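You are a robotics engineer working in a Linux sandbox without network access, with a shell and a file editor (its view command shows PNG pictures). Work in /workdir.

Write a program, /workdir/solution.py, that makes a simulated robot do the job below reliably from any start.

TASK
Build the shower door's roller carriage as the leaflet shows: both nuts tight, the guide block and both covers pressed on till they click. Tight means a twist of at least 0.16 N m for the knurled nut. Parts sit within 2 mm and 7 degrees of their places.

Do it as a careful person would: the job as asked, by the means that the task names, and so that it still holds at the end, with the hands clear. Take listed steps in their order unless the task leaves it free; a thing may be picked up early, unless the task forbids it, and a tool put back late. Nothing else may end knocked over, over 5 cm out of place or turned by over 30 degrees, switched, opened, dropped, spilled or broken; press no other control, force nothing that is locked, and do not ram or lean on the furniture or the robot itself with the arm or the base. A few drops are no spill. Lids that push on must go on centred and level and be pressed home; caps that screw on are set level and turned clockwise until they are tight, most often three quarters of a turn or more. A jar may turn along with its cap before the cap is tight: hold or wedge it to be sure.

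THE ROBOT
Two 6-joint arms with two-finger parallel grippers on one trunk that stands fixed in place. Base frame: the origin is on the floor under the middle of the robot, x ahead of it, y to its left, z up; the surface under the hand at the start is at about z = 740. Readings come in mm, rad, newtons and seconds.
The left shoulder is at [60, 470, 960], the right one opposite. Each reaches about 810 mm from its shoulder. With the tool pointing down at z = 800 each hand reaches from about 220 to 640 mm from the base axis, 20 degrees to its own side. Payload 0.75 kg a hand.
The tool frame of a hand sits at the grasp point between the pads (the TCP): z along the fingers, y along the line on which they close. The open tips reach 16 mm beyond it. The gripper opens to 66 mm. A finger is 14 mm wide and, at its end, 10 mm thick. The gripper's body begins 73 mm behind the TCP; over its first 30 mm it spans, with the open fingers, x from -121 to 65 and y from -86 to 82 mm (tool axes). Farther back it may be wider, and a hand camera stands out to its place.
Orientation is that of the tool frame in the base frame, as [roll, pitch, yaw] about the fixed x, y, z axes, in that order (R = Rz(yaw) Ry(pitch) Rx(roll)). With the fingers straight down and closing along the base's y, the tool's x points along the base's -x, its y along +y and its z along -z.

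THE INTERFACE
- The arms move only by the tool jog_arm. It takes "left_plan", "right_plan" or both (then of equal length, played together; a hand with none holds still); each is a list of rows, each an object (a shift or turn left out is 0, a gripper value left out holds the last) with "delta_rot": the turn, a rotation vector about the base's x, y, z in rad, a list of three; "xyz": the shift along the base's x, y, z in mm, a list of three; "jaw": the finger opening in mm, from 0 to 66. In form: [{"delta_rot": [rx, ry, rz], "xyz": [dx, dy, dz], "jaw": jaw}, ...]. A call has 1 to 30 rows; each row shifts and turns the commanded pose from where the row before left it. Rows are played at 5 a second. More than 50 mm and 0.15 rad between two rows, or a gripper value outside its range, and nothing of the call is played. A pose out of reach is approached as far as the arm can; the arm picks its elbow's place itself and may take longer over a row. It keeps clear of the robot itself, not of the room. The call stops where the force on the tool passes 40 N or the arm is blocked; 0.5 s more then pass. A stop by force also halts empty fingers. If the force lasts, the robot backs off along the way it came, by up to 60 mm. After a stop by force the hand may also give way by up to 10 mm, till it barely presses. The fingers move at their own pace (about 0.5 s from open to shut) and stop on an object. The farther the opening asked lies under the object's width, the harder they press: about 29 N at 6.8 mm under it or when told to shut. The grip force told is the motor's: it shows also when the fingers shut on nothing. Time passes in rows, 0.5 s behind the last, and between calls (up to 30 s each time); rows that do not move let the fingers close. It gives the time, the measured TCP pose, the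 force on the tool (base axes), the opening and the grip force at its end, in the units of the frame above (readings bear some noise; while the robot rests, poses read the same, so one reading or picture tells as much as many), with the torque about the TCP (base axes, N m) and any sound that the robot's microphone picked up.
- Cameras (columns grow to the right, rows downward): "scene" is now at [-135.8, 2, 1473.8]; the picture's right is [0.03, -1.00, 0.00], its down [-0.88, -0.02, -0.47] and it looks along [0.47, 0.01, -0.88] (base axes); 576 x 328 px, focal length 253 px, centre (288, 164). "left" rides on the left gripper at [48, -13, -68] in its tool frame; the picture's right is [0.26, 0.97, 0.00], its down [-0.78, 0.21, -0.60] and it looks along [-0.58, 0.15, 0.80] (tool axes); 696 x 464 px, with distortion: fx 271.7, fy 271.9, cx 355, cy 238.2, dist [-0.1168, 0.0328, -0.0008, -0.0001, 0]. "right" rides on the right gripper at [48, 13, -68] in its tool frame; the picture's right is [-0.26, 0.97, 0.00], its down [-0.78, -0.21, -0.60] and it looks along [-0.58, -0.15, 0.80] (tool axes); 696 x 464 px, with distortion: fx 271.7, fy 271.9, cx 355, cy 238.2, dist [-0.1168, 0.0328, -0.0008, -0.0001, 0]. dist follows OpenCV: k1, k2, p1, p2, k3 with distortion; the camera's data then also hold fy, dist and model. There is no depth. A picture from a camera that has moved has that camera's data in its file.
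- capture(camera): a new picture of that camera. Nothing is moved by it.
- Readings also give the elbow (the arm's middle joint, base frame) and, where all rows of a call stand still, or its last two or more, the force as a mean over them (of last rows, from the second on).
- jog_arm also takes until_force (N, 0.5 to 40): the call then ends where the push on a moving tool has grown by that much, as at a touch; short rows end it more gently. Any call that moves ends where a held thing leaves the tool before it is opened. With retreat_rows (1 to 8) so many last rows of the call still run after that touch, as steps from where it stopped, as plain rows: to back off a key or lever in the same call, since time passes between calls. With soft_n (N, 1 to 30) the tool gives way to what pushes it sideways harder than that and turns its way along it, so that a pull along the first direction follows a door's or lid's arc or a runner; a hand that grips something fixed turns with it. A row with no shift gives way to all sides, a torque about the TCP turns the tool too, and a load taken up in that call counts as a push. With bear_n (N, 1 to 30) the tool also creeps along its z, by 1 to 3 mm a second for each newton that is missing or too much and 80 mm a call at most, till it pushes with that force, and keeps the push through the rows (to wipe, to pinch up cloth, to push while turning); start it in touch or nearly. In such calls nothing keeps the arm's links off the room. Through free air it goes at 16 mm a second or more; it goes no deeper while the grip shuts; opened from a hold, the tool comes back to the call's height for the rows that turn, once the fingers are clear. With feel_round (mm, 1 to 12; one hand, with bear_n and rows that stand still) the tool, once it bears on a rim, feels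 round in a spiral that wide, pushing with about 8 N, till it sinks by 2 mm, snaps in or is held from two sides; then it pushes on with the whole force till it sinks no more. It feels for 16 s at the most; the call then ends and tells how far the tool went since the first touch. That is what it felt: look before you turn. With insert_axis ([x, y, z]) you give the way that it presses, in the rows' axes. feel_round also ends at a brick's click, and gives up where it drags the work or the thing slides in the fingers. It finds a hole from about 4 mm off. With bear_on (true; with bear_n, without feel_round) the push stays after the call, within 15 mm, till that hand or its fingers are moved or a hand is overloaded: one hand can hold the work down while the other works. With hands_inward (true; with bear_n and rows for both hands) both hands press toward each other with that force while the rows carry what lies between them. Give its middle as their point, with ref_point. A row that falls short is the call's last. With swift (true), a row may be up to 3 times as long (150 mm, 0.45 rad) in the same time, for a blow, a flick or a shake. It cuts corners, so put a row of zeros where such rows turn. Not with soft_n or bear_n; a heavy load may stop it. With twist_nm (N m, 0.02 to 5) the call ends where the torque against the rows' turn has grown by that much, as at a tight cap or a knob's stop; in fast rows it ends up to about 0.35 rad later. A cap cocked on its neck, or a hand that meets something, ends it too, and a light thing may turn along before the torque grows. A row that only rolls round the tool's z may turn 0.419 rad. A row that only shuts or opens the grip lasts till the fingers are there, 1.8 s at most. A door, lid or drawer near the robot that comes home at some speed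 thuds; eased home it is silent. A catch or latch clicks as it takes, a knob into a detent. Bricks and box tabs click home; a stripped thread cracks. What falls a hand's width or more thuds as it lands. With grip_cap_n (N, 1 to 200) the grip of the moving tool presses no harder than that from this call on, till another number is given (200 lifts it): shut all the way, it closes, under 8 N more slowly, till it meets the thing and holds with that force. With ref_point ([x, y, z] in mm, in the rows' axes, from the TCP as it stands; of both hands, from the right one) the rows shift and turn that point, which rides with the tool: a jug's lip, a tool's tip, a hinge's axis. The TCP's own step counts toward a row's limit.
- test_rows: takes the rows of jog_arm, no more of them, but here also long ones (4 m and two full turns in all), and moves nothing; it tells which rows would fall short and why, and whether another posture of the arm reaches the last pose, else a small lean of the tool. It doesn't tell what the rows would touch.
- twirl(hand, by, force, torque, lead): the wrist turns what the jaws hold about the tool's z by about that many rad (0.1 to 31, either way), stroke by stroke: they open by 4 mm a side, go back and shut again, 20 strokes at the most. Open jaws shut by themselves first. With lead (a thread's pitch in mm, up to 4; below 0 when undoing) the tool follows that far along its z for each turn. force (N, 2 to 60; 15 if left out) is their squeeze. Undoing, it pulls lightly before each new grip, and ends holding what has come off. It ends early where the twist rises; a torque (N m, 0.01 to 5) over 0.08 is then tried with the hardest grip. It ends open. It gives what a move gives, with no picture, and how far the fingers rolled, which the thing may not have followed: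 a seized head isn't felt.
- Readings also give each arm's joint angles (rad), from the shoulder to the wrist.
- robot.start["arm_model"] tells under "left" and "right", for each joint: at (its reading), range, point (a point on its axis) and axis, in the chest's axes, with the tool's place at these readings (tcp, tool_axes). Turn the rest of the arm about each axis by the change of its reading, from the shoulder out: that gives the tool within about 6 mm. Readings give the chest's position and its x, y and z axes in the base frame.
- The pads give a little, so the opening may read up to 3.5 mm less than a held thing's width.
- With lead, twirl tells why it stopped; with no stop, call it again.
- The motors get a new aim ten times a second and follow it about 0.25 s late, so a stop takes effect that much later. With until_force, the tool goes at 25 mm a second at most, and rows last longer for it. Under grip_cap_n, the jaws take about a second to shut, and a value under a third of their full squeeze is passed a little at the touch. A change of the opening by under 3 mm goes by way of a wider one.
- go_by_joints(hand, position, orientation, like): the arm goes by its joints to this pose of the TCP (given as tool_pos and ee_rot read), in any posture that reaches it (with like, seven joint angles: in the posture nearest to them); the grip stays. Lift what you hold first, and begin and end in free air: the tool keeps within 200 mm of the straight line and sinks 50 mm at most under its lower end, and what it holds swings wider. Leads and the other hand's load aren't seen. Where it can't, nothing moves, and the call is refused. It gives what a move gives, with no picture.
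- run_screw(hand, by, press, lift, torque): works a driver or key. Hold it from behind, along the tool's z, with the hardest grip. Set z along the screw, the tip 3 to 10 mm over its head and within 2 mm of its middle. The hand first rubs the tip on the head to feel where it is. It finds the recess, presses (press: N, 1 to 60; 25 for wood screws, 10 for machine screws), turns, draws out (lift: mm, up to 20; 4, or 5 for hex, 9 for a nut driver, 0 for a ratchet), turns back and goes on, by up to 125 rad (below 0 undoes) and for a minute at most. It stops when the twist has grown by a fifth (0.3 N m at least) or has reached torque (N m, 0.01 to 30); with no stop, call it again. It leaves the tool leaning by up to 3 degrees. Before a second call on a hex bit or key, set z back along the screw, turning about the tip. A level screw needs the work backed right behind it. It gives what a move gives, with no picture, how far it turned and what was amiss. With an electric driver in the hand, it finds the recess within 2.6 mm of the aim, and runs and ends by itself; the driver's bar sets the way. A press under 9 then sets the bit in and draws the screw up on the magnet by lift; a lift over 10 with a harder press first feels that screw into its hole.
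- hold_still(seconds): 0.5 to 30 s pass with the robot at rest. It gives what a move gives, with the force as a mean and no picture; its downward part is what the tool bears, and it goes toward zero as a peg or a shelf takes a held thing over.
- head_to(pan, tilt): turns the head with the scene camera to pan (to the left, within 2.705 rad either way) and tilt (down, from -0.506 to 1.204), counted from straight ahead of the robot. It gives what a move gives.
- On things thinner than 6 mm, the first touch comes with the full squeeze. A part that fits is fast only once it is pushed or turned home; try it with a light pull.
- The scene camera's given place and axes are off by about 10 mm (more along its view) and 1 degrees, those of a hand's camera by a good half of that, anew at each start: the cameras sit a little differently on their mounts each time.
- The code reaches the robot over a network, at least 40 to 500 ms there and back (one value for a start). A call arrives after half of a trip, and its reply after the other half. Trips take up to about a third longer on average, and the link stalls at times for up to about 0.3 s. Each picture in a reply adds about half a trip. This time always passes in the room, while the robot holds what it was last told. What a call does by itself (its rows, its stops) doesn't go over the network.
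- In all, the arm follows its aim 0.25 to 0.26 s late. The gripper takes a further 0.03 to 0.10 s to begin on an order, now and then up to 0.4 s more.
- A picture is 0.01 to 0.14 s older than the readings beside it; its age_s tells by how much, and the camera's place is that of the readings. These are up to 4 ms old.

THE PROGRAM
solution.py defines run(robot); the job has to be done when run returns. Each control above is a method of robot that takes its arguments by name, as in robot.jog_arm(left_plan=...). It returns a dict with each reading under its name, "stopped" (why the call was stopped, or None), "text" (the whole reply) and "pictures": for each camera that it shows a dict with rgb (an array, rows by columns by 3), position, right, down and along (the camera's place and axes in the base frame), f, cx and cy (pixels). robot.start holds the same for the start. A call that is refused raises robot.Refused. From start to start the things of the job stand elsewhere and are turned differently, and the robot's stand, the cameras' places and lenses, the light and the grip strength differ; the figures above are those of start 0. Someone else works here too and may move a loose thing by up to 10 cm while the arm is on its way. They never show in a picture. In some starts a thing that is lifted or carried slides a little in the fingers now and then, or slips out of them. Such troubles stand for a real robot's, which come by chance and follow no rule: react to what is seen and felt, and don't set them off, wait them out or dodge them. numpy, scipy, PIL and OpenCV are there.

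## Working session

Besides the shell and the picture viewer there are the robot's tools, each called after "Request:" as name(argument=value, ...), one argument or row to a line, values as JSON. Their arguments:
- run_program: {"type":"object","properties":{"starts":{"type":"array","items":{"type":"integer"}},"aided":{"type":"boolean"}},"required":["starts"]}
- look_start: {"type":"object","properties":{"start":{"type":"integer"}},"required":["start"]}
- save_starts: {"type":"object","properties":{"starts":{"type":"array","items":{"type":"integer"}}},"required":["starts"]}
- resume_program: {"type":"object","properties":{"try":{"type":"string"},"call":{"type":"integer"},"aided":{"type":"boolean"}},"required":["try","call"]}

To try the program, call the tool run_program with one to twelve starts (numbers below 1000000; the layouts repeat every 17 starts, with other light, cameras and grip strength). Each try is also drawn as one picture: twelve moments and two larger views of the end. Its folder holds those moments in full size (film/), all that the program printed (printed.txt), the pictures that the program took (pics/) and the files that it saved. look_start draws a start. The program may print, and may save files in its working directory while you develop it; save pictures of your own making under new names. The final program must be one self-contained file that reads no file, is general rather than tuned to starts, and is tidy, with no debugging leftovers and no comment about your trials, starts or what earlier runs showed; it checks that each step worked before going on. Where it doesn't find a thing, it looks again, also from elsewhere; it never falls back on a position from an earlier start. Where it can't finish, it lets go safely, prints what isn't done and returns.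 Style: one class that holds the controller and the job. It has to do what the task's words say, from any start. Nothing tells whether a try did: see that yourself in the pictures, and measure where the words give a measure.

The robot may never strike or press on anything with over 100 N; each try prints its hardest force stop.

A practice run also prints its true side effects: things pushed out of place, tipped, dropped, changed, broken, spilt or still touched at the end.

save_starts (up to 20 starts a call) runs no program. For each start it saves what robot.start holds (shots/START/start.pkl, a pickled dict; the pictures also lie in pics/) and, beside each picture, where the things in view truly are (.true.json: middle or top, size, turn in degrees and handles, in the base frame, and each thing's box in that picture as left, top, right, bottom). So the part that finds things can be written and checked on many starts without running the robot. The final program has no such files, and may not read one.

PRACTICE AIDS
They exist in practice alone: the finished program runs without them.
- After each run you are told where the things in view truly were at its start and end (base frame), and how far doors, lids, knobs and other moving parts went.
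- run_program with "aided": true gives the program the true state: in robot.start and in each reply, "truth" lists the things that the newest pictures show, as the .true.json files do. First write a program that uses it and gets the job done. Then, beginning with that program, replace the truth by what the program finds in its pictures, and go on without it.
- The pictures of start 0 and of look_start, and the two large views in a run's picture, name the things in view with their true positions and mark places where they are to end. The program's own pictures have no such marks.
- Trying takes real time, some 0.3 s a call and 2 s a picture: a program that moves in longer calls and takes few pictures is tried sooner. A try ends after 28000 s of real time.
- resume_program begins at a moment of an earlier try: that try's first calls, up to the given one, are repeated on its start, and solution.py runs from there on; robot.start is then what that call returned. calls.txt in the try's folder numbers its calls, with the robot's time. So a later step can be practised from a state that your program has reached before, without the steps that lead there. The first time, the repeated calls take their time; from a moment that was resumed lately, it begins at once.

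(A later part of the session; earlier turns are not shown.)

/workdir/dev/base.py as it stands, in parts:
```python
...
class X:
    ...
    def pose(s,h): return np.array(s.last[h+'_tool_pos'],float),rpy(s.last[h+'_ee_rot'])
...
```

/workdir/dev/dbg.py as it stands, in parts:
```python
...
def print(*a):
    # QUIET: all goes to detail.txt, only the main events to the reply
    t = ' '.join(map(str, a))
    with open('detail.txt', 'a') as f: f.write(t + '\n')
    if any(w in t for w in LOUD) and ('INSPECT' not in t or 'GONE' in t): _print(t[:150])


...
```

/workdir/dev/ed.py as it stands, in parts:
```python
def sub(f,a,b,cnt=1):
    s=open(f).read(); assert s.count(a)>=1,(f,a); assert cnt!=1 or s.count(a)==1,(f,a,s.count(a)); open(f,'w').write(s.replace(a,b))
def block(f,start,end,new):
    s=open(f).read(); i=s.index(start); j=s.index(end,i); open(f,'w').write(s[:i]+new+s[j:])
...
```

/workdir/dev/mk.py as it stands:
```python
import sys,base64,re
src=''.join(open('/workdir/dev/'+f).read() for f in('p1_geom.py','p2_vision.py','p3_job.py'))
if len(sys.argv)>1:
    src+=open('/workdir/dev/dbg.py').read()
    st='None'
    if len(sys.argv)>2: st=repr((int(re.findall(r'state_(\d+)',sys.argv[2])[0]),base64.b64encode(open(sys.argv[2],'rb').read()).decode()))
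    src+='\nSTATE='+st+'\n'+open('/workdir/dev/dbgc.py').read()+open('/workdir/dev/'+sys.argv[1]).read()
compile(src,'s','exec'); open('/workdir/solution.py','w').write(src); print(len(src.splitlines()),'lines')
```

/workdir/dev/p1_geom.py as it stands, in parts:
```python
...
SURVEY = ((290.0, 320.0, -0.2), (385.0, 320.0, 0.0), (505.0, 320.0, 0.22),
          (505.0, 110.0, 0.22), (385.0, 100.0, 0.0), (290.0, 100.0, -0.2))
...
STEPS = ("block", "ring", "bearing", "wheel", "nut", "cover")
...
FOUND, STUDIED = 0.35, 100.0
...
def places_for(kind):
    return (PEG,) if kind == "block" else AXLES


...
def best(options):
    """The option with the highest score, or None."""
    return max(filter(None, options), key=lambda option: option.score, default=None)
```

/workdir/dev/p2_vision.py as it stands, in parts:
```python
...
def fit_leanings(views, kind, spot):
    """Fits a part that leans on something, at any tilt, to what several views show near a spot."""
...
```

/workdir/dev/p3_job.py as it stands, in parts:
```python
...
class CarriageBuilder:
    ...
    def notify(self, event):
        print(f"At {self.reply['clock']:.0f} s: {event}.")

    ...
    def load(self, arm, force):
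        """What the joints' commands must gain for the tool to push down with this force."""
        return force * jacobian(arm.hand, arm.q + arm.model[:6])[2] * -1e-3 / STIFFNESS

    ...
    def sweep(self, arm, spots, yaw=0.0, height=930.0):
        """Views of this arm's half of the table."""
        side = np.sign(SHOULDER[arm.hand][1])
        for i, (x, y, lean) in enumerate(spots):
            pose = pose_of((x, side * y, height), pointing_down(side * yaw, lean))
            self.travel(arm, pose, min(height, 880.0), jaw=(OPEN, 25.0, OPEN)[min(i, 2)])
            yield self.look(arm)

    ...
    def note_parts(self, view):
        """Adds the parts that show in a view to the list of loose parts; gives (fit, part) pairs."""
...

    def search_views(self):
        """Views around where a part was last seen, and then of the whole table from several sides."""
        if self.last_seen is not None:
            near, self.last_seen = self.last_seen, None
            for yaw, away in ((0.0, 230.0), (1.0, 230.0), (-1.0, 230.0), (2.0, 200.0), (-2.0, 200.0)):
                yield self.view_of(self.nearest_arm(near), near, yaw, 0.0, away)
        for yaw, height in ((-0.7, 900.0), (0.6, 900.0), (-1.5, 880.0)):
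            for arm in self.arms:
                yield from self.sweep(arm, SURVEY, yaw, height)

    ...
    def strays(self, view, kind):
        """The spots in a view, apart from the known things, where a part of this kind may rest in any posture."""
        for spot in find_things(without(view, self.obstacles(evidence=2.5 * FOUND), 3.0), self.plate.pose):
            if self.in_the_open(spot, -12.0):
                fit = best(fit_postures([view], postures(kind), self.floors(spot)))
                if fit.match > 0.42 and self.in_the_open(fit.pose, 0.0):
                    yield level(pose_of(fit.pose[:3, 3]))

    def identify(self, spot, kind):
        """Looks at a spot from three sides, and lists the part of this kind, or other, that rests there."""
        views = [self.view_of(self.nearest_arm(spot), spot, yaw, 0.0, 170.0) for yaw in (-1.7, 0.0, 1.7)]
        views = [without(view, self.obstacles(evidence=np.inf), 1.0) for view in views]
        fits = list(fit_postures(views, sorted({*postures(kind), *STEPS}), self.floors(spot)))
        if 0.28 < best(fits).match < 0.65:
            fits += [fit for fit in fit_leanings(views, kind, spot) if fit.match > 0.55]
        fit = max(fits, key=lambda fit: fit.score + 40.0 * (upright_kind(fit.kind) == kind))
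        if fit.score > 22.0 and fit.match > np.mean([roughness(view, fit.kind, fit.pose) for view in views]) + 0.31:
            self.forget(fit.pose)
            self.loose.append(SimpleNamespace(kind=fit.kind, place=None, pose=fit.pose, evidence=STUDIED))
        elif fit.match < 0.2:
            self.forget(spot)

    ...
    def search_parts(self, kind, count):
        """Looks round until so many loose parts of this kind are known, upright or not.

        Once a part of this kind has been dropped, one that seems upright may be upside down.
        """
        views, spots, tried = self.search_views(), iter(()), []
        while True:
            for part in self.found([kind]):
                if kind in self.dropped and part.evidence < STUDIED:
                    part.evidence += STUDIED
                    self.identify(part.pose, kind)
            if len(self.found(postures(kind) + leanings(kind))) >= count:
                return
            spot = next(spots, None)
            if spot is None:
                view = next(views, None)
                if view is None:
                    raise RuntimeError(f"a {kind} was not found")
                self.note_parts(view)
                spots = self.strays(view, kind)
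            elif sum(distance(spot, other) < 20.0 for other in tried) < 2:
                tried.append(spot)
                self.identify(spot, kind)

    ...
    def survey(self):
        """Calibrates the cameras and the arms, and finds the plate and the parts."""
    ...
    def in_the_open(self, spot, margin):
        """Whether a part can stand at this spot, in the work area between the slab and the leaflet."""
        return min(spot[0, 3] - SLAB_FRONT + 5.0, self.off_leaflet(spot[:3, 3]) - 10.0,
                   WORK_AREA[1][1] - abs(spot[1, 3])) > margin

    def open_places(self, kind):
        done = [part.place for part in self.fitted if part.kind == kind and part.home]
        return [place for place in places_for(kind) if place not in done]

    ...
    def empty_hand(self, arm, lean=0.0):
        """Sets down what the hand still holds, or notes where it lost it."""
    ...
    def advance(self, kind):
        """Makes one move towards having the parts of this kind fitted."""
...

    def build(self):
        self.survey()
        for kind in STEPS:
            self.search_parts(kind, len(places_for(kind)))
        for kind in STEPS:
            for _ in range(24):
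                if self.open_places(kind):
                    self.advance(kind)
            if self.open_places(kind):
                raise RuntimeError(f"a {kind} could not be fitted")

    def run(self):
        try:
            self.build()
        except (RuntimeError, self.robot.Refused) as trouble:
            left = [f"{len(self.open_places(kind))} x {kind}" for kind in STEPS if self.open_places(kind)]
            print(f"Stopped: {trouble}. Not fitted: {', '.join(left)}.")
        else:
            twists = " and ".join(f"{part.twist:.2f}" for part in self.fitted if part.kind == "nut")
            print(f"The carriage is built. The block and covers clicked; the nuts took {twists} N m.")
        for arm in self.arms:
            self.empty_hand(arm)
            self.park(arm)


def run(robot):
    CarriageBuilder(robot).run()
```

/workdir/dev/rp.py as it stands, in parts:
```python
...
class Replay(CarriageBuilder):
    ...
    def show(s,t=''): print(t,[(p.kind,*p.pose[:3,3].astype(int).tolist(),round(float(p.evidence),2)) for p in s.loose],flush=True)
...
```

```bash
cd /workdir/dev; export OMP_NUM_THREADS=1; cat > t41.py <<'E'
from rp import *
import rp
b=Replay.__new__(Replay); vars(b).update(pickle.load(open('/tmp/rp.pkl','rb')))
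b.loose[-1].evidence=0.3
orig=rp.judge
import off
Q=[]
def spy(views,*a):
    Q.append(orig(views,*a)); return Q[-1]
off.judge=spy
oi=Replay.identify
def ident(s,spot,kind):
    Q.clear(); oi(s,spot,kind)
    top=sorted((best(f for f in Q if f.kind==k) for k in {f.kind for f in Q}),key=lambda f:-f.score)[:6]
    print('   ',' | '.join('%s m%.2f s%.0f %s'%(f.kind,f.match,f.score,f.pose[:3,3].round()) for f in top))
Replay.identify=ident
try:
    for kind in STEPS: print('search',kind); b.search_parts(kind,len(places_for(kind)))
except Done: print('diverged at',b.i)
b.show('end'); print(b.i,len(b.files))
E
python3 t41.py; sed -n 477,540p p2_vision.py
```

```text
search block
search ring
search bearing
search wheel
search nut
search cover
   071_left.png [('nut', 564, 226, 0.98), ('bearing', 449, 199, 0.86)]
identify [247.49 176.94 740.  ] cover
after [('nut', 564, 226, 740, 2.0), ('cover', 251, 74, 740, 1.04), ('wheel', 497, 31, 740, 1.3), ('bearing', 448, 199, 740, 1.68), ('block', 514, -105, 740, 2.22), ('wheel', 362, -109, 740, 1.76), ('bearing', 401, -193, 740, 1.29), ('nut', 288, -181, 740, 1.82), ('ring', 344, -228, 740, 1.11), ('cover', 469, -49, 740, 0.3), ('ring', 245, 178, 740, 100.0)]
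    ring m0.87 s95 [246. 178. 740.] | block m0.33 s-15 [244. 178. 740.] | nut m0.32 s-17 [241. 179. 740.] | upturned cover m0.15 s-37 [240. 183. 740.] | lying cover m0.21 s-39 [240. 188. 740.] | cover m0.15 s-49 [237. 179. 740.]
   082_left.png [('nut', 564, 226, 0.98), ('ring', 245, 178, 0.9)]
identify [351.29 124.32 740.  ] cover
after [('nut', 564, 226, 740, 2.42), ('cover', 251, 74, 740, 1.04), ('wheel', 497, 31, 740, 1.3), ('bearing', 448, 199, 740, 1.68), ('block', 514, -105, 740, 2.22), ('wheel', 362, -109, 740, 1.76), ('bearing', 401, -193, 740, 1.29), ('nut', 288, -181, 740, 1.82), ('ring', 344, -228, 740, 1.11), ('cover', 469, -49, 740, 0.3), ('ring', 245, 178, 740, 100.42)]
    75-degree cover m0.54 s24 [352. 107. 741.] | 105-degree cover m0.49 s14 [351. 107. 741.] | 160-degree cover m0.40 s1 [342. 107. 751.] | 125-degree cover m0.35 s-8 [348. 105. 735.] | 135-degree cover m0.34 s-8 [351. 106. 737.] | lying cover m0.35 s-9 [343. 116. 740.]
diverged at 32
end [('nut', 564, 226, 740, 2.42), ('cover', 251, 74, 740, 1.04), ('wheel', 497, 31, 740, 1.3), ('bearing', 448, 199, 740, 1.68), ('block', 514, -105, 740, 2.22), ('wheel', 362, -109, 740, 1.76), ('bearing', 401, -193, 740, 1.29), ('nut', 288, -181, 740, 1.82), ('ring', 344, -228, 740, 1.11), ('cover', 469, -49, 740, 0.3), ('ring', 245, 178, 740, 100.42)]
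32 42
def judge(views, posture, guess):
    """Fits a part in this posture to each of several views, and scores how well it does."""
    doubt = (1.0, 1.0, 0.03, 0.002, 0.002, 0.1 if PARTS[posture].sides else 0.002)
    fits = [fit_outline(view, whole_outline(posture), guess, doubt, (2.5, 1.5, 1.5)) for view in views]
    points = sum(fit.points for fit in fits) + 1.0
    match = sum(fit.match * fit.points for fit in fits) / points
    pose = level(max(fits, key=lambda fit: fit.match * fit.seen).pose, guess[2, 3])
    return SimpleNamespace(kind=posture, pose=pose, match=match, score=(match - 0.4) * points)


def fit_postures(views, choice, spots):
    """Fits parts in these postures, turned all ways, to what several views show near these spots."""
    for posture, spot in product(choice, spots):
        for yaw in np.arange({0: 1, 2: 24, 4: 6}[PARTS[posture].sides]) * np.pi / 12:
            turned, reach = spot @ pose_of(rotation=rot_z(yaw)), 9.0 + PARTS[posture].radius / 2
            yield judge(views, posture, best_shift(views, whole_outline(posture), [turned], reach))


def fit_leanings(views, kind, spot):
    """Fits a part that leans on something, at any tilt, to what several views show near a spot."""
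    outline, doubt = whole_outline(kind), np.array([3.0, 3.0, 3.0, 0.15, 0.15, 0.15])
    prior = np.diag(doubt ** -2.0)
    for degrees in (20, 35, 50, 70, 110, 130, 145, 160)[:4 if kind in REVERSIBLE else 8]:
        guesses = [level(spot, TABLE + height) @ pose_of(rotation=rot_z(yaw)) @ PARTS[posture_at(kind, degrees)].lie
                   for height in (-2.0, 2.0, 6.0, 10.0) for yaw in np.arange(20) * np.pi / 10]
        pose = best_shift(views, outline, guesses, 9.0 + PARTS[kind].radius / 2, step=1.6)
        for span in (6, 5, 4, 3, 2, 2):
            fits = [fit_outline(view, outline, pose, doubt, (span,)) for view in views]
            pull = sum((fit.information + prior) @ difference(fit.pose, pose) for fit in fits)
            pose = nudged(pose, np.linalg.solve(prior + sum(fit.information for fit in fits), pull))
        posture = posture_at(kind, 5 * round(np.degrees(np.arccos(pose[2, 2])) / 5))
        if posture in leanings(kind):
            foot = apply(pose, PARTS[kind].height / 2 * UP) - PARTS[posture].height / 2 * UP
            yield judge(views, posture, pose_of(foot, rot_z(heading(pose[:, 2]))))
```

```bash
cd /workdir; grep -h IDENTIFY runs/*/detail.txt | sed -E 's/\| [^|]*\| [^|]*\| [^|]*\[/[/' | cut -c1-210 | head -90; grep -n "dropped" dev/p3_job.py
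```

```text
[74] IDENTIFY [ 268.05 -225.19  740.  ] cover m0.69 s58 [274.0, -225.0, 750.0], 0)]
[83] IDENTIFY [516.31  70.71 740.  ] upturned cover m0.93 s81 [528.0, 66.0, 750.0], 180)]
[119] IDENTIFY [ 343.27 -129.5   740.  ] cover m0.67 s52 [350.0, -133.0, 750.0], 0)]
[143] IDENTIFY [ 495.94 -113.05  740.  ] wheel m0.87 s214 [501.0, -112.0, 749.0], 0)]
[152] IDENTIFY [352.68  92.9  740.  ] wheel m0.81 s187 [357.0, 93.0, 749.0], 0)]
[172] IDENTIFY [485.9 112.9 740. ] bearing m0.82 s168 [490.0, 114.0, 747.0], 0)]
[180] IDENTIFY [291.82 206.66 740.  ] bearing m0.92 s209 [295.0, 207.0, 747.0], 0)]
[201] IDENTIFY [ 425.21 -143.73  740.  ] ring m0.80 s81 [430.0, -142.0, 745.0], 0)]
[210] IDENTIFY [488.34  47.33 740.  ] ring m0.75 s70 [494.0, 48.0, 745.0], 0)]
[235] IDENTIFY [166.9  -22.11 740.  ] ring m0.09 s-63 [215.0, 0.0, 747.0], 0)]
[245] IDENTIFY [166.87 -76.2  740.  ] lying block m0.07 s-62 [215.0, 0.0, 747.0], 0)]
[262] IDENTIFY [171.04 112.7  740.  ] lying block m0.04 s-69 [215.0, 0.0, 747.0], 0)]
[272] IDENTIFY [ 180.03 -176.13  740.  ] block m0.31 s-23 [185.0, -176.0, 753.0], 0)]
[284] IDENTIFY [167.83   5.09 740.  ] lying block m0.14 s-60 [215.0, 0.0, 747.0], 0)]
[292] IDENTIFY [255.79 225.85 740.  ] nut m0.92 s114 [257.0, 221.0, 747.0], 0)]
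[305] IDENTIFY [584.65  -6.25 740.  ] lying block m0.33 s-18 [677.0, 14.0, 873.0], 0)]
[314] IDENTIFY [591.77  86.27 740.  ] lying block m0.39 s-3 [494.0, 48.0, 745.0], 0)]
[328] IDENTIFY [ 178.99 -174.85  740.  ] block m0.32 s-21 [185.0, -176.0, 753.0], 0)]
[63] IDENTIFY [195.76 180.71 740.  ] upturned cover m0.13 s-40 [299.0, 102.0, 749.0], 0)]
[73] IDENTIFY [648.75 190.58 740.  ] nut m0.83 s96 [645.0, 195.0, 747.0], 0)]
[96] IDENTIFY [495.79   2.21 740.  ] cover m0.83 s84 [498.0, 8.0, 750.0], 0)]
[104] IDENTIFY [577.2  107.75 740.  ] upturned cover m0.58 s27 [575.0, 115.0, 750.0], 180)]
[141] IDENTIFY [430.01 143.78 740.  ] cover m0.78 s74 [429.0, 149.0, 750.0], 0)]
[167] IDENTIFY [299.5   97.74 740.  ] wheel m0.81 s187 [299.0, 102.0, 749.0], 0)]
[176] IDENTIFY [ 379.07 -164.42  740.  ] wheel m0.90 s223 [382.0, -160.0, 749.0], 0)]
[198] IDENTIFY [ 336.12 -267.59  740.  ] bearing m0.84 s177 [339.0, -263.0, 747.0], 0)]
[207] IDENTIFY [320.05 158.83 740.  ] bearing m0.89 s195 [319.0, 163.0, 747.0], 180)]
[228] IDENTIFY [559.61 175.91 740.  ] ring m0.61 s43 [557.0, 182.0, 745.0], 0)]
[236] IDENTIFY [659.97 214.79 740.  ] ring m0.60 s41 [655.0, 223.0, 745.0], 180)]
[260] IDENTIFY [ 652.77 -162.63  740.  ] lying block m0.35 s-13 [554.0, -160.0, 747.0], 0)]
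[267] IDENTIFY [ 653.95 -109.15  740.  ] block m0.32 s-18 [746.0, -55.0, 873.0], 0)]
[275] IDENTIFY [488.97 -33.38 740.  ] lying block m0.77 s92 [490.0, -26.0, 751.0], 90)]
[298] IDENTIFY [ 466.71 -107.39  740.  ] block m0.80 s98 [469.0, -101.0, 753.0], 0)]
[305] IDENTIFY [490.78 -51.34 740.  ] cover m0.07 s-65 [469.0, -101.0, 753.0], 0)]
[76] IDENTIFY [348.87 216.47 740.  ] cover m0.64 s47 [352.0, 213.0, 750.0], 0)]
[85] IDENTIFY [272.01 -46.64 740.  ] upturned cover m0.87 s72 [273.0, -48.0, 750.0], 180)]
[122] IDENTIFY [ 350.55 -214.82  740.  ] cover m0.80 s79 [350.0, -215.0, 750.0], 0)]
[145] IDENTIFY [582.36 -80.6  740.  ] nut m0.92 s116 [583.0, -86.0, 747.0], 0)]
[154] IDENTIFY [632.21 125.82 740.  ] lying nut m0.41 s3 [545.0, 81.0, 747.0], 0)]
[161] IDENTIFY [401.93 144.   740.  ] upturned nut m0.69 s104 [405.0, 141.0, 747.0], 180)]
[196] IDENTIFY [423.62 275.57 740.  ] nut m0.86 s103 [428.0, 274.0, 747.0], 0)]
[218] IDENTIFY [ 439.74 -174.89  740.  ] wheel m0.85 s201 [439.0, -178.0, 749.0], 0)]
[227] IDENTIFY [548.36 237.47 740.  ] wheel m0.77 s168 [552.0, 232.0, 749.0], 0)]
[248] IDENTIFY [542.59  86.07 740.  ] bearing m0.83 s174 [545.0, 81.0, 747.0], 0)]
[256] IDENTIFY [314.31  40.47 740.  ] bearing m0.78 s153 [316.0, 38.0, 747.0], 180)]
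[277] IDENTIFY [475.22 -66.   740.  ] ring m0.78 s76 [476.0, -70.0, 745.0], 0)]
[286] IDENTIFY [271.87 194.31 740.  ] ring m0.78 s78 [275.0, 193.0, 745.0], 0)]
[309] IDENTIFY [487.68 -33.92 740.  ] lying block m0.86 s114 [489.0, -38.0, 751.0], 90)]
[333] IDENTIFY [ 530.54 -215.83  740.  ] block m0.92 s117 [529.0, -221.0, 753.0], 0)]
[75] IDENTIFY [500.29  71.24 740.  ] cover m0.85 s89 [503.0, 69.0, 750.0], 0)]
[83] IDENTIFY [382.74  77.56 740.  ] cover m0.87 s92 [385.0, 76.0, 750.0], 0)]
[106] IDENTIFY [398.25 243.63 740.  ] nut m0.94 s118 [403.0, 241.0, 747.0], 0)]
[115] IDENTIFY [ 351.83 -158.6   740.  ] nut m0.87 s105 [355.0, -160.0, 747.0], 0)]
[138] IDENTIFY [394.89 147.16 740.  ] bearing m0.84 s176 [399.0, 145.0, 747.0], 0)]
[146] IDENTIFY [306.17 276.57 740.  ] bearing m0.85 s181 [311.0, 275.0, 747.0], 0)]
[167] IDENTIFY [266.88  23.42 740.  ] ring m0.76 s74 [270.0, 22.0, 745.0], 0)]
[175] IDENTIFY [226.05 201.76 740.  ] ring m0.82 s84 [231.0, 200.0, 745.0], 0)]
[200] IDENTIFY [576.4    1.42 740.  ] lying block m0.38 s-5 [503.0, 69.0, 750.0], 0)]
[209] IDENTIFY [577.55 -70.73 740.  ] lying block m0.43 s8 [517.0, -113.0, 749.0], 0)]
[217] IDENTIFY [ 344.65 -336.73  740.  ] lying block m0.82 s121 [345.0, -339.0, 751.0], 90)]
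[237] IDENTIFY [ 343.16 -287.12  740.  ] upturned block m0.92 s154 [345.0, -287.0, 753.0], 180)]
[274] IDENTIFY [ 305.89 -239.73  740.  ] block m0.84 s107 [308.0, -240.0, 753.0], 0)]
[73] IDENTIFY [273.21 119.67 740.  ] cover m0.83 s85 [267.0, 123.0, 750.0], 0)]
[81] IDENTIFY [507.53 262.43 740.  ] upturned cover m0.93 s80 [501.0, 267.0, 750.0], 180)]
[119] IDENTIFY [511.9  251.29 740.  ] cover m0.87 s93 [506.0, 257.0, 750.0], 0)]
[143] IDENTIFY [429.99 161.3  740.  ] nut m0.89 s109 [424.0, 165.0, 747.0], 0)]
[152] IDENTIFY [363.42 -98.29 740.  ] upturned nut m0.83 s154 [359.0, -95.0, 747.0], 180)]
[189] IDENTIFY [ 368.24 -107.25  740.  ] nut m0.92 s115 [365.0, -105.0, 747.0], 0)]
[211] IDENTIFY [453.24 -27.21 740.  ] wheel m0.85 s202 [449.0, -24.0, 749.0], 0)]
[220] IDENTIFY [371.61 329.49 740.  ] wheel m0.84 s201 [365.0, 333.0, 749.0], 0)]
[242] IDENTIFY [336.65 284.73 740.  ] bearing m0.84 s177 [330.0, 288.0, 747.0], 0)]
[251] IDENTIFY [ 318.48 -145.96  740.  ] bearing m0.86 s185 [314.0, -143.0, 747.0], 0)]
[272] IDENTIFY [374.39 193.49 740.  ] ring m0.76 s72 [368.0, 197.0, 745.0], 0)]
[281] IDENTIFY [ 516.07 -128.33  740.  ] ring m0.76 s73 [512.0, -124.0, 745.0], 180)]
[304] IDENTIFY [ 290.92 -287.37  740.  ] upturned block m0.86 s147 [287.0, -285.0, 753.0], 180)]
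[341] IDENTIFY [ 355.39 -275.6   740.  ] block m0.84 s99 [352.0, -274.0, 753.0], 0)]
[83] IDENTIFY [451.67 -14.51 740.  ] upturned cover m0.14 s-39 [490.0, 19.0, 750.0], 0)]
[91] IDENTIFY [ 465.38 -242.22  740.  ] cover m0.76 s70 [462.0, -240.0, 750.0], 0)]
[113] IDENTIFY [393.06  16.54 740.  ] nut m0.91 s113 [390.0, 17.0, 747.0], 0)]
[122] IDENTIFY [462.97 -81.37 740.  ] nut m0.80 s88 [461.0, -80.0, 747.0], 0)]
[147] IDENTIFY [469.99 290.26 740.  ] wheel m0.84 s202 [467.0, 292.0, 749.0], 0)]
[157] IDENTIFY [290.52 245.43 740.  ] upturned wheel m0.86 s218 [287.0, 246.0, 749.0], 180)]
[194] IDENTIFY [390.79 121.86 740.  ] wheel m0.83 s194 [386.0, 123.0, 749.0], 0)]
[215] IDENTIFY [ 406.3  -128.81  740.  ] bearing m0.89 s198 [404.0, -128.0, 747.0], 0)]
[224] IDENTIFY [332.21 292.92 740.  ] bearing m0.86 s184 [329.0, 293.0, 747.0], 0)]
[247] IDENTIFY [382.01 -74.3  740.  ] ring m0.85 s91 [380.0, -74.0, 745.0], 0)]
[256] IDENTIFY [385.38 199.81 740.  ] lying ring m0.74 s70 [382.0, 200.0, 750.0], 90)]
[281] IDENTIFY [403.12 226.87 740.  ] ring m0.77 s75 [404.0, 229.0, 745.0], 0)]
[306] IDENTIFY [ 303.07 -103.05  740.  ] lying block m0.80 s117 [301.0, -103.0, 751.0], 90)]
[328] IDENTIFY [ 305.59 -132.42  740.  ] block m0.88 s116 [302.0, -132.0, 753.0], 0)]
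22:        self.dropped = set()
450:        Once a part of this kind has been dropped, one that seems upright may be upside down.
455:                if kind in self.dropped and part.evidence < STUDIED:
880:        self.dropped.add(upright_kind(kind))
```

```bash
cd /workdir/dev; cat plansim.py; sed -n 1,30p ed.py; grep -n "itertools" p1_geom.py; grep -h IDENTIFY ../runs/*/detail.txt | grep degree | sed -E 's/\| [^|]*\| [^|]*\| [^|]*\[/[/' | cut -c1-200
```

```text
from off import *
import copy
B=[loadb(r.split('/')[-1]) for r in glob.glob('/workdir/runs/02[67]*')]
def layout(seed):
    rng=np.random.default_rng(seed); b=copy.deepcopy(B[seed%len(B)]); b.sightings=[]; b.fitted=[]; b.loose=[]; b.dropped=set(); b.missed=[]
    for a in b.arms: a.held=None
    b.plate.pose=pose_of((rng.uniform(250,490),rng.uniform(-160,160),TABLE),rot_z(rng.integers(4)*np.pi/2+rng.normal()*.25))
    c=b.plate.pose[:2,3]
    for kind in STEPS[::-1]:
        for _ in places_for(kind):
            while True:
                p=np.r_[c+(rng.uniform(-170,290),rng.uniform(-390,390)),TABLE]
                if not(180<p[0]<660 and abs(p[1])<420 and 215<np.hypot(*p[:2])<680 and np.linalg.norm(p[:2]-c)<420): continue
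                if b.off_plate(p)<22+extent(kind): continue
                if all(np.linalg.norm(p-o.pose[:3,3])>extent(kind)+extent(o.kind)+19 for o in b.loose): break
            b.loose.append(SimpleNamespace(kind=kind,place=None,evidence=1.,pose=pose_of(p,rot_z(rng.uniform(0,6.3)))))
    y=c[1]+rng.uniform(-160,140); x=max([p.pose[0,3]+extent(p.kind)+25 for p in b.loose if abs(p.pose[1,3]-y)<240]+[570,c[0]+230])
    b.leaflet=pose_of((x,y,TABLE)); b.front=max(min([p.pose[0,3] for p in b.loose]+[*apply(b.plate.pose,POSTS)[:,0]])-30,SLAB_FRONT+60); b.plate_way=[]
    return b
def simulate(b,log):
    def take(g): log.append(('plate',g.gap)); return True
    def drag(arm,move): b.plate.pose=move@b.plate.pose
    def carry_out(plan):
        log.append(('clear',min(plan.grasp.gap,plan.put.gap))); b.forget(plan.grasp.part.pose); plan.put.part.evidence=1.; b.loose.append(plan.put.part)
    b.carry_out=carry_out; b.take,b.drag=take,drag; b.view_of=lambda *a:None; b.spot_plate=lambda v:1
    for kind in STEPS:
        for _ in range(6):
            if not b.open_places(kind): break
            b.bring_plate_near(); plan=b.plan_step(kind); log.append((kind,min(plan.grasp.gap,plan.put.gap)))
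            b.forget(plan.grasp.part.pose); p=plan.put.part
            if p.place: b.fitted.append(SimpleNamespace(kind=kind,place=p.place,foot=PARTS[kind].seat,home=True))
            else: p.evidence=1.; b.loose.append(p)
        if b.open_places(kind): raise RuntimeError('loop '+kind)
if __name__=='__main__':
  for seed in (range(int(sys.argv[1]),int(sys.argv[2])) if len(sys.argv)==3 else map(int,sys.argv[2:])):
    b=layout(seed); log=[]; p0=b.plate.pose
    try: simulate(b,log); r='ok'
    except RuntimeError as e:
        k=[k for k in STEPS if b.open_places(k)][0]; r='FAIL %s over %.0f %s'%(e,b.overreach(b.plate.pose),[p.pose[:2,3].round().tolist() for p in b.found([k])])
    print(seed,r,'plate',p0[:2,3].round(),'%.0f'%np.degrees(heading(p0[:,0])),'moved %.0f'%distance(p0,b.plate.pose),'moves',len(log),'cleared',sum(k=='clear' for k,g in log),'min gap',min([(round(float(g),1),k) for k,g in log],default=None),flush=True)
def sub(f,a,b,cnt=1):
    s=open(f).read(); assert s.count(a)>=1,(f,a); assert cnt!=1 or s.count(a)==1,(f,a,s.count(a)); open(f,'w').write(s.replace(a,b))
def block(f,start,end,new):
    s=open(f).read(); i=s.index(start); j=s.index(end,i); open(f,'w').write(s[:i]+new+s[j:])
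G,V,J,D='p1_geom.py','p2_vision.py','p3_job.py','dbgc.py'
7:from itertools import islice, product
[618] IDENTIFY [434.43 -27.41 740.  ] block m0.56 s34 [431.0, -21.0, 751.0], 90)]
[646] IDENTIFY [ 449.1  -145.43  740.  ] 155-degree nut m0.86 s164 [456.0, -136.0, 752.0], 154)]
[233] IDENTIFY [437.09  80.2  740.  ] 30-degree bearing m0.76 s145 [431.0, 76.0, 752.0], 27)]
[818] IDENTIFY [281.14 152.09 740.  ] 105-degree cover m0.45 s9 [389.0, 119.0, 781.0], 0)]
[831] IDENTIFY [246.75 263.87 740.  ] block m0.51 s26 [389.0, 119.0, 781.0], 0)]
[838] IDENTIFY [276.43 428.03 740.  ] block m0.51 s20 [389.0, 119.0, 781.0], 0)]
[845] IDENTIFY [266.85 269.06 740.  ] lying cover m0.45 s10 [389.0, 119.0, 781.0], 0)]
[852] IDENTIFY [263.54 302.83 740.  ] 10-degree cover m0.51 s22 [389.0, 119.0, 781.0], 0)]
[866] IDENTIFY [257.16 359.92 740.  ] block m0.45 s13 [389.0, 119.0, 781.0], 0)]
[873] IDENTIFY [269.73 505.68 740.  ] 110-degree cover m0.43 s5 [389.0, 119.0, 781.0], 0)]
[902] IDENTIFY [273.81  57.97 740.  ] 105-degree cover m0.44 s7 [389.0, 119.0, 781.0], 0)]
[910] IDENTIFY [263.89  86.48 740.  ] 110-degree cover m0.48 s17 [389.0, 119.0, 781.0], 0)]
[917] IDENTIFY [243.38  95.74 740.  ] 70-degree cover m0.46 s13 [389.0, 119.0, 781.0], 0)]
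[924] IDENTIFY [243.1  76.1 740. ] 70-degree cover m0.48 s17 [389.0, 119.0, 781.0], 0)]
[931] IDENTIFY [269.01 155.82 740.  ] 110-degree cover m0.44 s9 [389.0, 119.0, 781.0], 0)]
[938] IDENTIFY [271.98 210.99 740.  ] 70-degree cover m0.46 s12 [389.0, 119.0, 781.0], 0)]
[953] IDENTIFY [ 231.34 -260.99  740.  ] 70-degree cover m0.29 s-23 [389.0, 119.0, 755.0], 0)]
[960] IDENTIFY [ 275.02 -386.66  740.  ] lying cover m0.45 s10 [389.0, 119.0, 781.0], 0)]
[967] IDENTIFY [ 213.62 -286.05  740.  ] 115-degree cover m0.37 s-6 [389.0, 119.0, 755.0], 0)]
[974] IDENTIFY [ 241.13 -300.82  740.  ] block m0.36 s-9 [389.0, 119.0, 781.0], 0)]
[981] IDENTIFY [ 232.2  -235.76  740.  ] 165-degree cover m0.25 s-23 [389.0, 119.0, 781.0], 0)]
[988] IDENTIFY [ 191.52 -294.96  740.  ] 145-degree cover m0.28 s-19 [389.0, 119.0, 781.0], 0)]
[1000] IDENTIFY [ 289.02 -539.42  740.  ] 75-degree cover m0.39 s-1 [389.0, 119.0, 755.0], 0)]
[1030] IDENTIFY [ 270.61 -234.45  740.  ] 145-degree cover m0.44 s6 [389.0, 119.0, 781.0], 0)]
[1037] IDENTIFY [251.68 -88.29 740.  ] 115-degree cover m0.40 s-1 [389.0, 119.0, 781.0], 0)]
[1044] IDENTIFY [ 244.7 -117.7  740. ] 115-degree cover m0.53 s25 [389.0, 119.0, 781.0], 0)]
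[1054] IDENTIFY [249.19 234.58 740.  ] block m0.43 s7 [389.0, 119.0, 781.0], 0)]
[1061] IDENTIFY [270.25 226.57 740.  ] 110-degree cover m0.45 s9 [389.0, 119.0, 781.0], 0)]
[1068] IDENTIFY [276.27 391.31 740.  ] 70-degree cover m0.52 s24 [389.0, 119.0, 781.0], 0)]
[1075] IDENTIFY [276.05 335.41 740.  ] lying cover m0.45 s11 [389.0, 119.0, 781.0], 0)]
[1082] IDENTIFY [259.75 330.78 740.  ] 20-degree cover m0.47 s14 [389.0, 119.0, 781.0], 0)]
[1104] IDENTIFY [275.    93.64 740.  ] 105-degree cover m0.44 s8 [389.0, 119.0, 781.0], 0)]
[1111] IDENTIFY [544.28 136.36 740.  ] 70-degree cover m0.48 s8 [502.0, 123.0, 794.0], 28)]
[1120] IDENTIFY [265.97  57.32 740.  ] 140-degree cover m0.43 s5 [389.0, 119.0, 781.0], 0)]
[1136] IDENTIFY [ 261.87 -261.19  740.  ] 65-degree cover m0.40 s1 [389.0, 119.0, 781.0], 0)]
[1143] IDENTIFY [ 261.62 -261.08  740.  ] 65-degree cover m0.49 s19 [389.0, 119.0, 781.0], 0)]
[1150] IDENTIFY [ 274.54 -347.51  740.  ] 110-degree cover m0.42 s5 [389.0, 119.0, 755.0], 0)]
[1157] IDENTIFY [ 190.21 -386.92  740.  ] 110-degree cover m0.40 s-1 [389.0, 119.0, 781.0], 0)]
[1165] IDENTIFY [ 239.92 -365.52  740.  ] block m0.41 s1 [389.0, 119.0, 755.0], 0)]
[1172] IDENTIFY [ 215.76 -416.15  740.  ] 75-degree cover m0.37 s-6 [389.0, 119.0, 781.0], 0)]
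[1191] IDENTIFY [273.86 -80.56 740.  ] 105-degree cover m0.47 s12 [389.0, 119.0, 781.0], 0)]
[1200] IDENTIFY [235.92 -15.9  740.  ] 110-degree cover m0.33 s-15 [389.0, 119.0, 781.0], 0)]
[1207] IDENTIFY [ 275.13 -200.43  740.  ] 150-degree cover m0.36 s-6 [389.0, 119.0, 755.0], 0)]
[1223] IDENTIFY [272.86 296.95 740.  ] 110-degree cover m0.45 s11 [389.0, 119.0, 781.0], 0)]
[1230] IDENTIFY [271.45 127.96 740.  ] 155-degree cover m0.43 s5 [389.0, 119.0, 781.0], 0)]
[1237] IDENTIFY [274.31 379.58 740.  ] 70-degree cover m0.47 s15 [389.0, 119.0, 781.0], 0)]
[1244] IDENTIFY [200.91 305.42 740.  ] block m0.35 s-12 [389.0, 119.0, 781.0], 0)]
[1261] IDENTIFY [269.85 -49.88 740.  ] 70-degree cover m0.41 s2 [389.0, 119.0, 781.0], 0)]
[1269] IDENTIFY [ 262.9  -326.72  740.  ] lying cover m0.43 s6 [389.0, 119.0, 755.0], 0)]
[1276] IDENTIFY [ 273.37 -425.63  740.  ] lying cover m0.39 s-2 [389.0, 119.0, 755.0], 0)]
[1283] IDENTIFY [ 275.57 -149.16  740.  ] 75-degree cover m0.49 s18 [389.0, 119.0, 781.0], 0)]
[1291] IDENTIFY [ 274.11 -228.91  740.  ] 110-degree cover m0.42 s4 [389.0, 119.0, 781.0], 0)]
[1301] IDENTIFY [278.48 -73.01 740.  ] 105-degree cover m0.56 s33 [389.0, 119.0, 781.0], 0)]
[1317] IDENTIFY [238.92 -95.05 740.  ] 70-degree cover m0.43 s7 [389.0, 119.0, 781.0], 0)]
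[1354] IDENTIFY [ 251.74 -168.57  740.  ] 70-degree cover m0.45 s9 [389.0, 119.0, 781.0], 0)]
[1361] IDENTIFY [ 241.66 -112.03  740.  ] 70-degree cover m0.46 s11 [389.0, 119.0, 781.0], 0)]
[1368] IDENTIFY [ 260.59 -127.14  740.  ] 110-degree cover m0.42 s4 [389.0, 119.0, 781.0], 0)]
[1375] IDENTIFY [278.86 -79.99 740.  ] 75-degree cover m0.53 s27 [389.0, 119.0, 781.0], 0)]
[1382] IDENTIFY [284.14  29.9  740.  ] 100-degree cover m0.48 s15 [389.0, 119.0, 781.0], 0)]
[1389] IDENTIFY [285.34  41.06 740.  ] 100-degree cover m0.48 s16 [389.0, 119.0, 781.0], 0)]
[1405] IDENTIFY [217.53  84.58 740.  ] upturned cover m0.29 s-16 [389.0, 119.0, 781.0], 0)]
[1412] IDENTIFY [203.79 110.96 740.  ] 165-degree cover m0.34 s-9 [389.0, 119.0, 781.0], 0)]
[1419] IDENTIFY [287.14 110.82 740.  ] 105-degree cover m0.54 s28 [389.0, 119.0, 781.0], 0)]
[1426] IDENTIFY [286.89  76.98 740.  ] 105-degree cover m0.44 s8 [389.0, 119.0, 781.0], 0)]
[1456] IDENTIFY [ 277.95 -139.57  740.  ] 75-degree cover m0.41 s2 [389.0, 119.0, 781.0], 0)]
[1463] IDENTIFY [277.75 -55.98 740.  ] 75-degree cover m0.58 s36 [389.0, 119.0, 781.0], 0)]
[1487] IDENTIFY [264.51  65.49 740.  ] 70-degree cover m0.45 s10 [389.0, 119.0, 781.0], 0)]
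[1496] IDENTIFY [ 275.97 -123.82  740.  ] 105-degree cover m0.49 s18 [389.0, 119.0, 781.0], 0)]
[1503] IDENTIFY [268.91 -47.85 740.  ] 160-degree cover m0.44 s6 [389.0, 119.0, 781.0], 0)]
[1518] IDENTIFY [ 259.31 -185.12  740.  ] 70-degree cover m0.38 s-4 [389.0, 119.0, 755.0], 0)]
[1546] IDENTIFY [266.35 160.14 740.  ] lying cover m0.41 s2 [389.0, 119.0, 781.0], 0)]
[1553] IDENTIFY [263.08 122.03 740.  ] 70-degree cover m0.50 s20 [389.0, 119.0, 781.0], 0)]
[1560] IDENTIFY [288.72   6.91 740.  ] 100-degree cover m0.46 s12 [389.0, 119.0, 781.0], 0)]
[1567] IDENTIFY [289.89  54.75 740.  ] 80-degree cover m0.44 s9 [389.0, 119.0, 781.0], 0)]
[1588] IDENTIFY [ 211.87 -123.97  740.  ] 100-degree cover m0.32 s-15 [389.0, 119.0, 781.0], 0)]
[1597] IDENTIFY [270.12 -36.01 740.  ] block m0.43 s8 [389.0, 119.0, 781.0], 0)]
[1634] IDENTIFY [242.44 -37.17 740.  ] 65-degree cover m0.37 s-7 [389.0, 119.0, 781.0], 0)]
[1641] IDENTIFY [ 269.47 -110.01  740.  ] 110-degree cover m0.44 s8 [389.0, 119.0, 781.0], 0)]
[1657] IDENTIFY [223.38 296.23 740.  ] 150-degree cover m0.40 s-0 [389.0, 119.0, 781.0], 0)]
[1664] IDENTIFY [266.53 272.93 740.  ] 115-degree cover m0.46 s11 [389.0, 119.0, 781.0], 0)]
[1671] IDENTIFY [277.42 433.95 740.  ] 70-degree cover m0.48 s16 [389.0, 119.0, 781.0], 0)]
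[1678] IDENTIFY [256.31 359.34 740.  ] block m0.50 s22 [389.0, 119.0, 781.0], 0)]
[1685] IDENTIFY [270.83 505.54 740.  ] block m0.44 s9 [389.0, 119.0, 781.0], 0)]
[1716] IDENTIFY [247.69  98.35 740.  ] 110-degree cover m0.41 s2 [389.0, 119.0, 781.0], 0)]
[1723] IDENTIFY [263.01  88.47 740.  ] 110-degree cover m0.51 s22 [389.0, 119.0, 781.0], 0)]
[1730] IDENTIFY [243.28  77.99 740.  ] 110-degree cover m0.48 s15 [389.0, 119.0, 781.0], 0)]
[1737] IDENTIFY [268.07 163.92 740.  ] 70-degree cover m0.48 s15 [389.0, 119.0, 781.0], 0)]
[1744] IDENTIFY [275.34 302.76 740.  ] 110-degree cover m0.56 s31 [389.0, 119.0, 781.0], 0)]
[371] IDENTIFY [213.68 264.19 740.  ] block m0.32 s-19 [299.0, 102.0, 749.0], 0)]
[388] IDENTIFY [363.64 -27.59 740.  ] 40-degree wheel m0.62 s74 [363.0, -24.0, 775.0], 41)]
[888] IDENTIFY [226.28 -86.59 740.  ] 75-degree cover m0.44 s8 [310.0, -12.0, 789.0], 0)]
[927] IDENTIFY [220.81 -85.65 740.  ] 75-degree cover m0.42 s4 [310.0, -12.0, 789.0], 0)]
[992] IDENTIFY [222.66 260.74 740.  ] 75-degree cover m0.46 s12 [310.0, -12.0, 789.0], 0)]
[1009] IDENTIFY [221.03  87.29 740.  ] 105-degree cover m0.44 s9 [310.0, -12.0, 789.0], 0)]
[1016] IDENTIFY [221.03  87.28 740.  ] 75-degree cover m0.44 s9 [310.0, -12.0, 789.0], 0)]
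[1041] IDENTIFY [ 205.63 -402.39  740.  ] 105-degree cover m0.39 s-3 [423.0, -656.0, 10.0], 180)]
[1086] IDENTIFY [224.37  39.27 740.  ] 75-degree cover m0.41 s3 [310.0, -12.0, 789.0], 0)]
[1104] IDENTIFY [ 216.76 -319.24  740.  ] 110-degree cover m0.38 s-5 [310.0, -12.0, 789.0], 0)]
[1125] IDENTIFY [223.85 -39.05 740.  ] 105-degree cover m0.46 s12 [310.0, -12.0, 789.0], 0)]
[193] IDENTIFY [297.95 101.86 740.  ] 30-degree ring m0.85 s92 [299.0, 97.0, 750.0], 33)]
[530] IDENTIFY [290.17   7.79 740.  ] 145-degree nut m0.84 s149 [288.0, 8.0, 754.0], 146)]
[358] IDENTIFY [433.13 -92.73 740.  ] 15-degree wheel m0.76 s150 [430.0, -95.0, 755.0], 13)]
[818] IDENTIFY [223.61 131.95 740.  ] 105-degree cover m0.45 s9 [218.0, 147.0, 18.0], 90)]
[867] IDENTIFY [347.45  67.22 740.  ] 110-degree cover m0.60 s15 [382.0, 50.0, 768.0], 0)]
[883] IDENTIFY [ 222.99 -408.91  740.  ] 100-degree cover m0.38 s-3 [316.0, -71.0, 750.0], 0)]
[926] IDENTIFY [352.65  66.44 740.  ] 75-degree cover m0.59 s14 [382.0, 50.0, 768.0], 0)]
[937] IDENTIFY [ 234.14 -413.45  740.  ] lying cover m0.40 s1 [316.0, -71.0, 750.0], 0)]
[998] IDENTIFY [351.17 -24.88 740.  ] 105-degree cover m0.70 s16 [365.0, -2.0, 763.0], 0)]
[1042] IDENTIFY [349.12  22.55 740.  ] 105-degree cover m0.72 s9 [365.0, -2.0, 763.0], 0)]
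[87] IDENTIFY [316.62 -74.04 740.  ] 95-degree block m0.45 s11 [285.0, -6.0, 768.0], 0)]
[94] IDENTIFY [304.77 -77.16 740.  ] 105-degree block m0.49 s22 [285.0, -6.0, 768.0], 0)]
[112] IDENTIFY [340.88 -56.19 740.  ] 70-degree block m0.47 s13 [401.0, -41.0, 747.0], 0)]
[135] IDENTIFY [297.43 -51.98 740.  ] block m0.49 s16 [285.0, -6.0, 768.0], 0)]
[211] IDENTIFY [ 180.76 -424.45  740.  ] lying block m0.30 s-21 [340.0, -289.0, 745.0], 0)]
[113] IDENTIFY [267.77  55.44 740.  ] 110-degree block m0.45 s16 [377.0, 20.0, 768.0], 0)]
[120] IDENTIFY [ 247.65 -104.98  740.  ] lying block m0.44 s10 [351.0, -155.0, 750.0], 0)]
[129] IDENTIFY [265.03  79.04 740.  ] 110-degree block m0.40 s0 [377.0, 20.0, 768.0], 0)]
[138] IDENTIFY [286.58 -91.37 740.  ] 80-degree block m0.34 s-12 [351.0, -155.0, 750.0], 0)]
[145] IDENTIFY [278.51 139.03 740.  ] lying block m0.40 s0 [423.0, 99.0, 747.0], 0)]
[171] IDENTIFY [222.93 -11.27 740.  ] lying block m0.32 s-25 [377.0, 20.0, 768.0], 0)]
[179] IDENTIFY [279.1   99.88 740.  ] lying block m0.41 s4 [377.0, 20.0, 768.0], 0)]
[186] IDENTIFY [407.13  97.87 740.  ] nut m0.50 s23 [423.0, 99.0, 747.0], 0)]
[193] IDENTIFY [238.46  74.23 740.  ] lying block m0.37 s-9 [377.0, 20.0, 768.0], 0)]
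[201] IDENTIFY [242.07 270.4  740.  ] lying block m0.47 s18 [423.0, 99.0, 747.0], 0)]
[208] IDENTIFY [226.25 300.6  740.  ] 65-degree block m0.38 s-5 [-6.0, 174.0, 57.0], 90)]
[215] IDENTIFY [293.68 386.63 740.  ] 100-degree block m0.41 s4 [548.0, 251.0, 749.0], 0)]
[222] IDENTIFY [290.38 341.33 740.  ] 15-degree block m0.40 s1 [548.0, 251.0, 749.0], 0)]
[229] IDENTIFY [290.5  319.88 740.  ] 60-degree block m0.42 s5 [423.0, 99.0, 747.0], 0)]
[236] IDENTIFY [189.09 298.8  740.  ] lying block m0.34 s-16 [-6.0, 174.0, 57.0], 90)]
[243] IDENTIFY [271.23 279.89 740.  ] 95-degree block m0.54 s41 [423.0, 99.0, 747.0], 0)]
[325] IDENTIFY [295.67 127.39 740.  ] lying bearing m0.62 s92 [299.0, 126.0, 754.0], 90)]
[451] IDENTIFY [ 318.45 -139.09  740.  ] 10-degree wheel m0.76 s156 [319.0, -139.0, 755.0], 12)]
[905] IDENTIFY [186.81 -13.75 740.  ] 110-degree cover m0.44 s8 [190.0, -14.0, 758.0], 90)]
[912] IDENTIFY [ 231.68 -138.14  740.  ] 150-degree cover m0.71 s21 [246.0, -101.0, 767.0], 180)]
[920] IDENTIFY [186.86 -13.92 740.  ] 140-degree cover m0.36 s-7 [190.0, -14.0, 758.0], 90)]
[931] IDENTIFY [ 292.86 -103.04  740.  ] 110-degree cover m0.44 s5 [298.0, -99.0, 768.0], 0)]
```

```bash
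cd /workdir/dev; export OMP_NUM_THREADS=1; mkdir -p bak5; cp p1_geom.py p2_vision.py p3_job.py bak5/; python3 - <<'E'
from ed import *
sub(G,"from itertools import islice, product","from itertools import chain, islice, product")
sub(J,'''        if 0.28 < best(fits).match < 0.65:
            fits += [fit for fit in fit_leanings(views, kind, spot) if fit.match > 0.55]
''','''        if kind in self.dropped and 0.28 < best(fits).match < 0.65:
            fits += [fit for fit in fit_leanings(views, kind, spot) if fit.match > 0.55 and fit.score > 50.0]
''')
sub(J,'''    def search_views(self):
''','''    def glimpsed(self, kind):
        """The spots where a part of this kind has been seen, but not well; the likeliest first."""
        return [part.pose for part in sorted(self.loose, key=lambda part: -part.evidence)
                if part.kind == kind and 0.0 < part.evidence <= FOUND and self.in_the_open(part.pose, 0.0)]

    def search_views(self):
''')
sub(J,"views, spots, tried = self.search_views(), iter(()), []","views, spots, tried = self.search_views(), iter(self.glimpsed(kind)), []")
sub(J,"                spots = self.strays(view, kind)\n","                spots = chain(self.glimpsed(kind), self.strays(view, kind))\n")
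block(J,"    def build(self):","    def run(self):",'''    def fit_parts(self):
        """Finds the parts that are still loose, and fits them in the leaflet's order."""
        for kind in STEPS:
            self.search_parts(kind, len(places_for(kind)) - sum(part.kind == kind for part in self.fitted))
        for kind in STEPS:
            for _ in range(24):
                if self.open_places(kind):
                    self.advance(kind)
            if self.open_places(kind):
                raise RuntimeError(f"a {kind} could not be fitted")

    def look_over(self):
        """Sets down what the hands hold, and lists the loose parts afresh."""
        for arm in self.arms:
            self.empty_hand(arm)
        self.loose, self.plate_way = [], []
        for arm in self.arms:
            for view in self.sweep(arm, SURVEY):
                self.note_parts(view)

    def build(self):
        self.survey()
        try:
            self.fit_parts()
        except RuntimeError as trouble:
            self.notify(f"{trouble}, so the table is looked over again")
            self.look_over()
            self.fit_parts()

''')
E
python3 mk.py; python3 lint.py; cp bak3/final_v5.py ../solution.py; python3 t41.py 2>&1 | cut -c1-250; grep -n "def search_parts" -A28 p3_job.py
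```

```text
2028 lines
lines 2028 long []
unused ['__init__']
unused in tool {'self'}
unused in joints {'self'}
unused in within_reach {'self'}
unused in outward {'self'}
unused in load {'self'}
unused in commanded {'self'}
unused in measure_mount {'self'}
unused in holds {'self'}
unused in carrying {'self'}
unused in turn_over {'self'}
attrs never read set() {None}
search block
search ring
search bearing
search wheel
search nut
search cover
identify [469.89 -49.15 740.  ] cover
diverged at 24
end [('nut', 564, 226, 740, 1.65), ('cover', 251, 74, 740, 1.04), ('ring', 245, 178, 740, 0.83), ('wheel', 497, 31, 740, 1.3), ('bearing', 448, 199, 740, 1.34), ('block', 514, -105, 740, 2.22), ('wheel', 362, -109, 740, 1.76), ('bearing', 401, -193, 
24 42
452:    def search_parts(self, kind, count):
453-        """Looks round until so many loose parts of this kind are known, upright or not.
454-
455-        Once a part of this kind has been dropped, one that seems upright may be upside down.
456-        """
457-        views, spots, tried = self.search_views(), iter(self.glimpsed(kind)), []
458-        while True:
459-            for part in self.found([kind]):
460-                if kind in self.dropped and part.evidence < STUDIED:
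461-                    part.evidence += STUDIED
462-                    self.identify(part.pose, kind)
463-            if len(self.found(postures(kind) + leanings(kind))) >= count:
464-                return
465-            spot = next(spots, None)
466-            if spot is None:
467-                view = next(views, None)
468-                if view is None:
469-                    raise RuntimeError(f"a {kind} was not found")
470-                self.note_parts(view)
471-                spots = chain(self.glimpsed(kind), self.strays(view, kind))
472-            elif sum(distance(spot, other) < 20.0 for other in tried) < 2:
473-                tried.append(spot)
474-                self.identify(spot, kind)
475-
476-    # ------------------------------------------------------------ calibration and survey
477-
478-    def add_sighting(self, view, fit, thing):
479-        """Keeps a fit, in the camera's own axes, for the calibration."""
480-        information = fit.information.copy()
```

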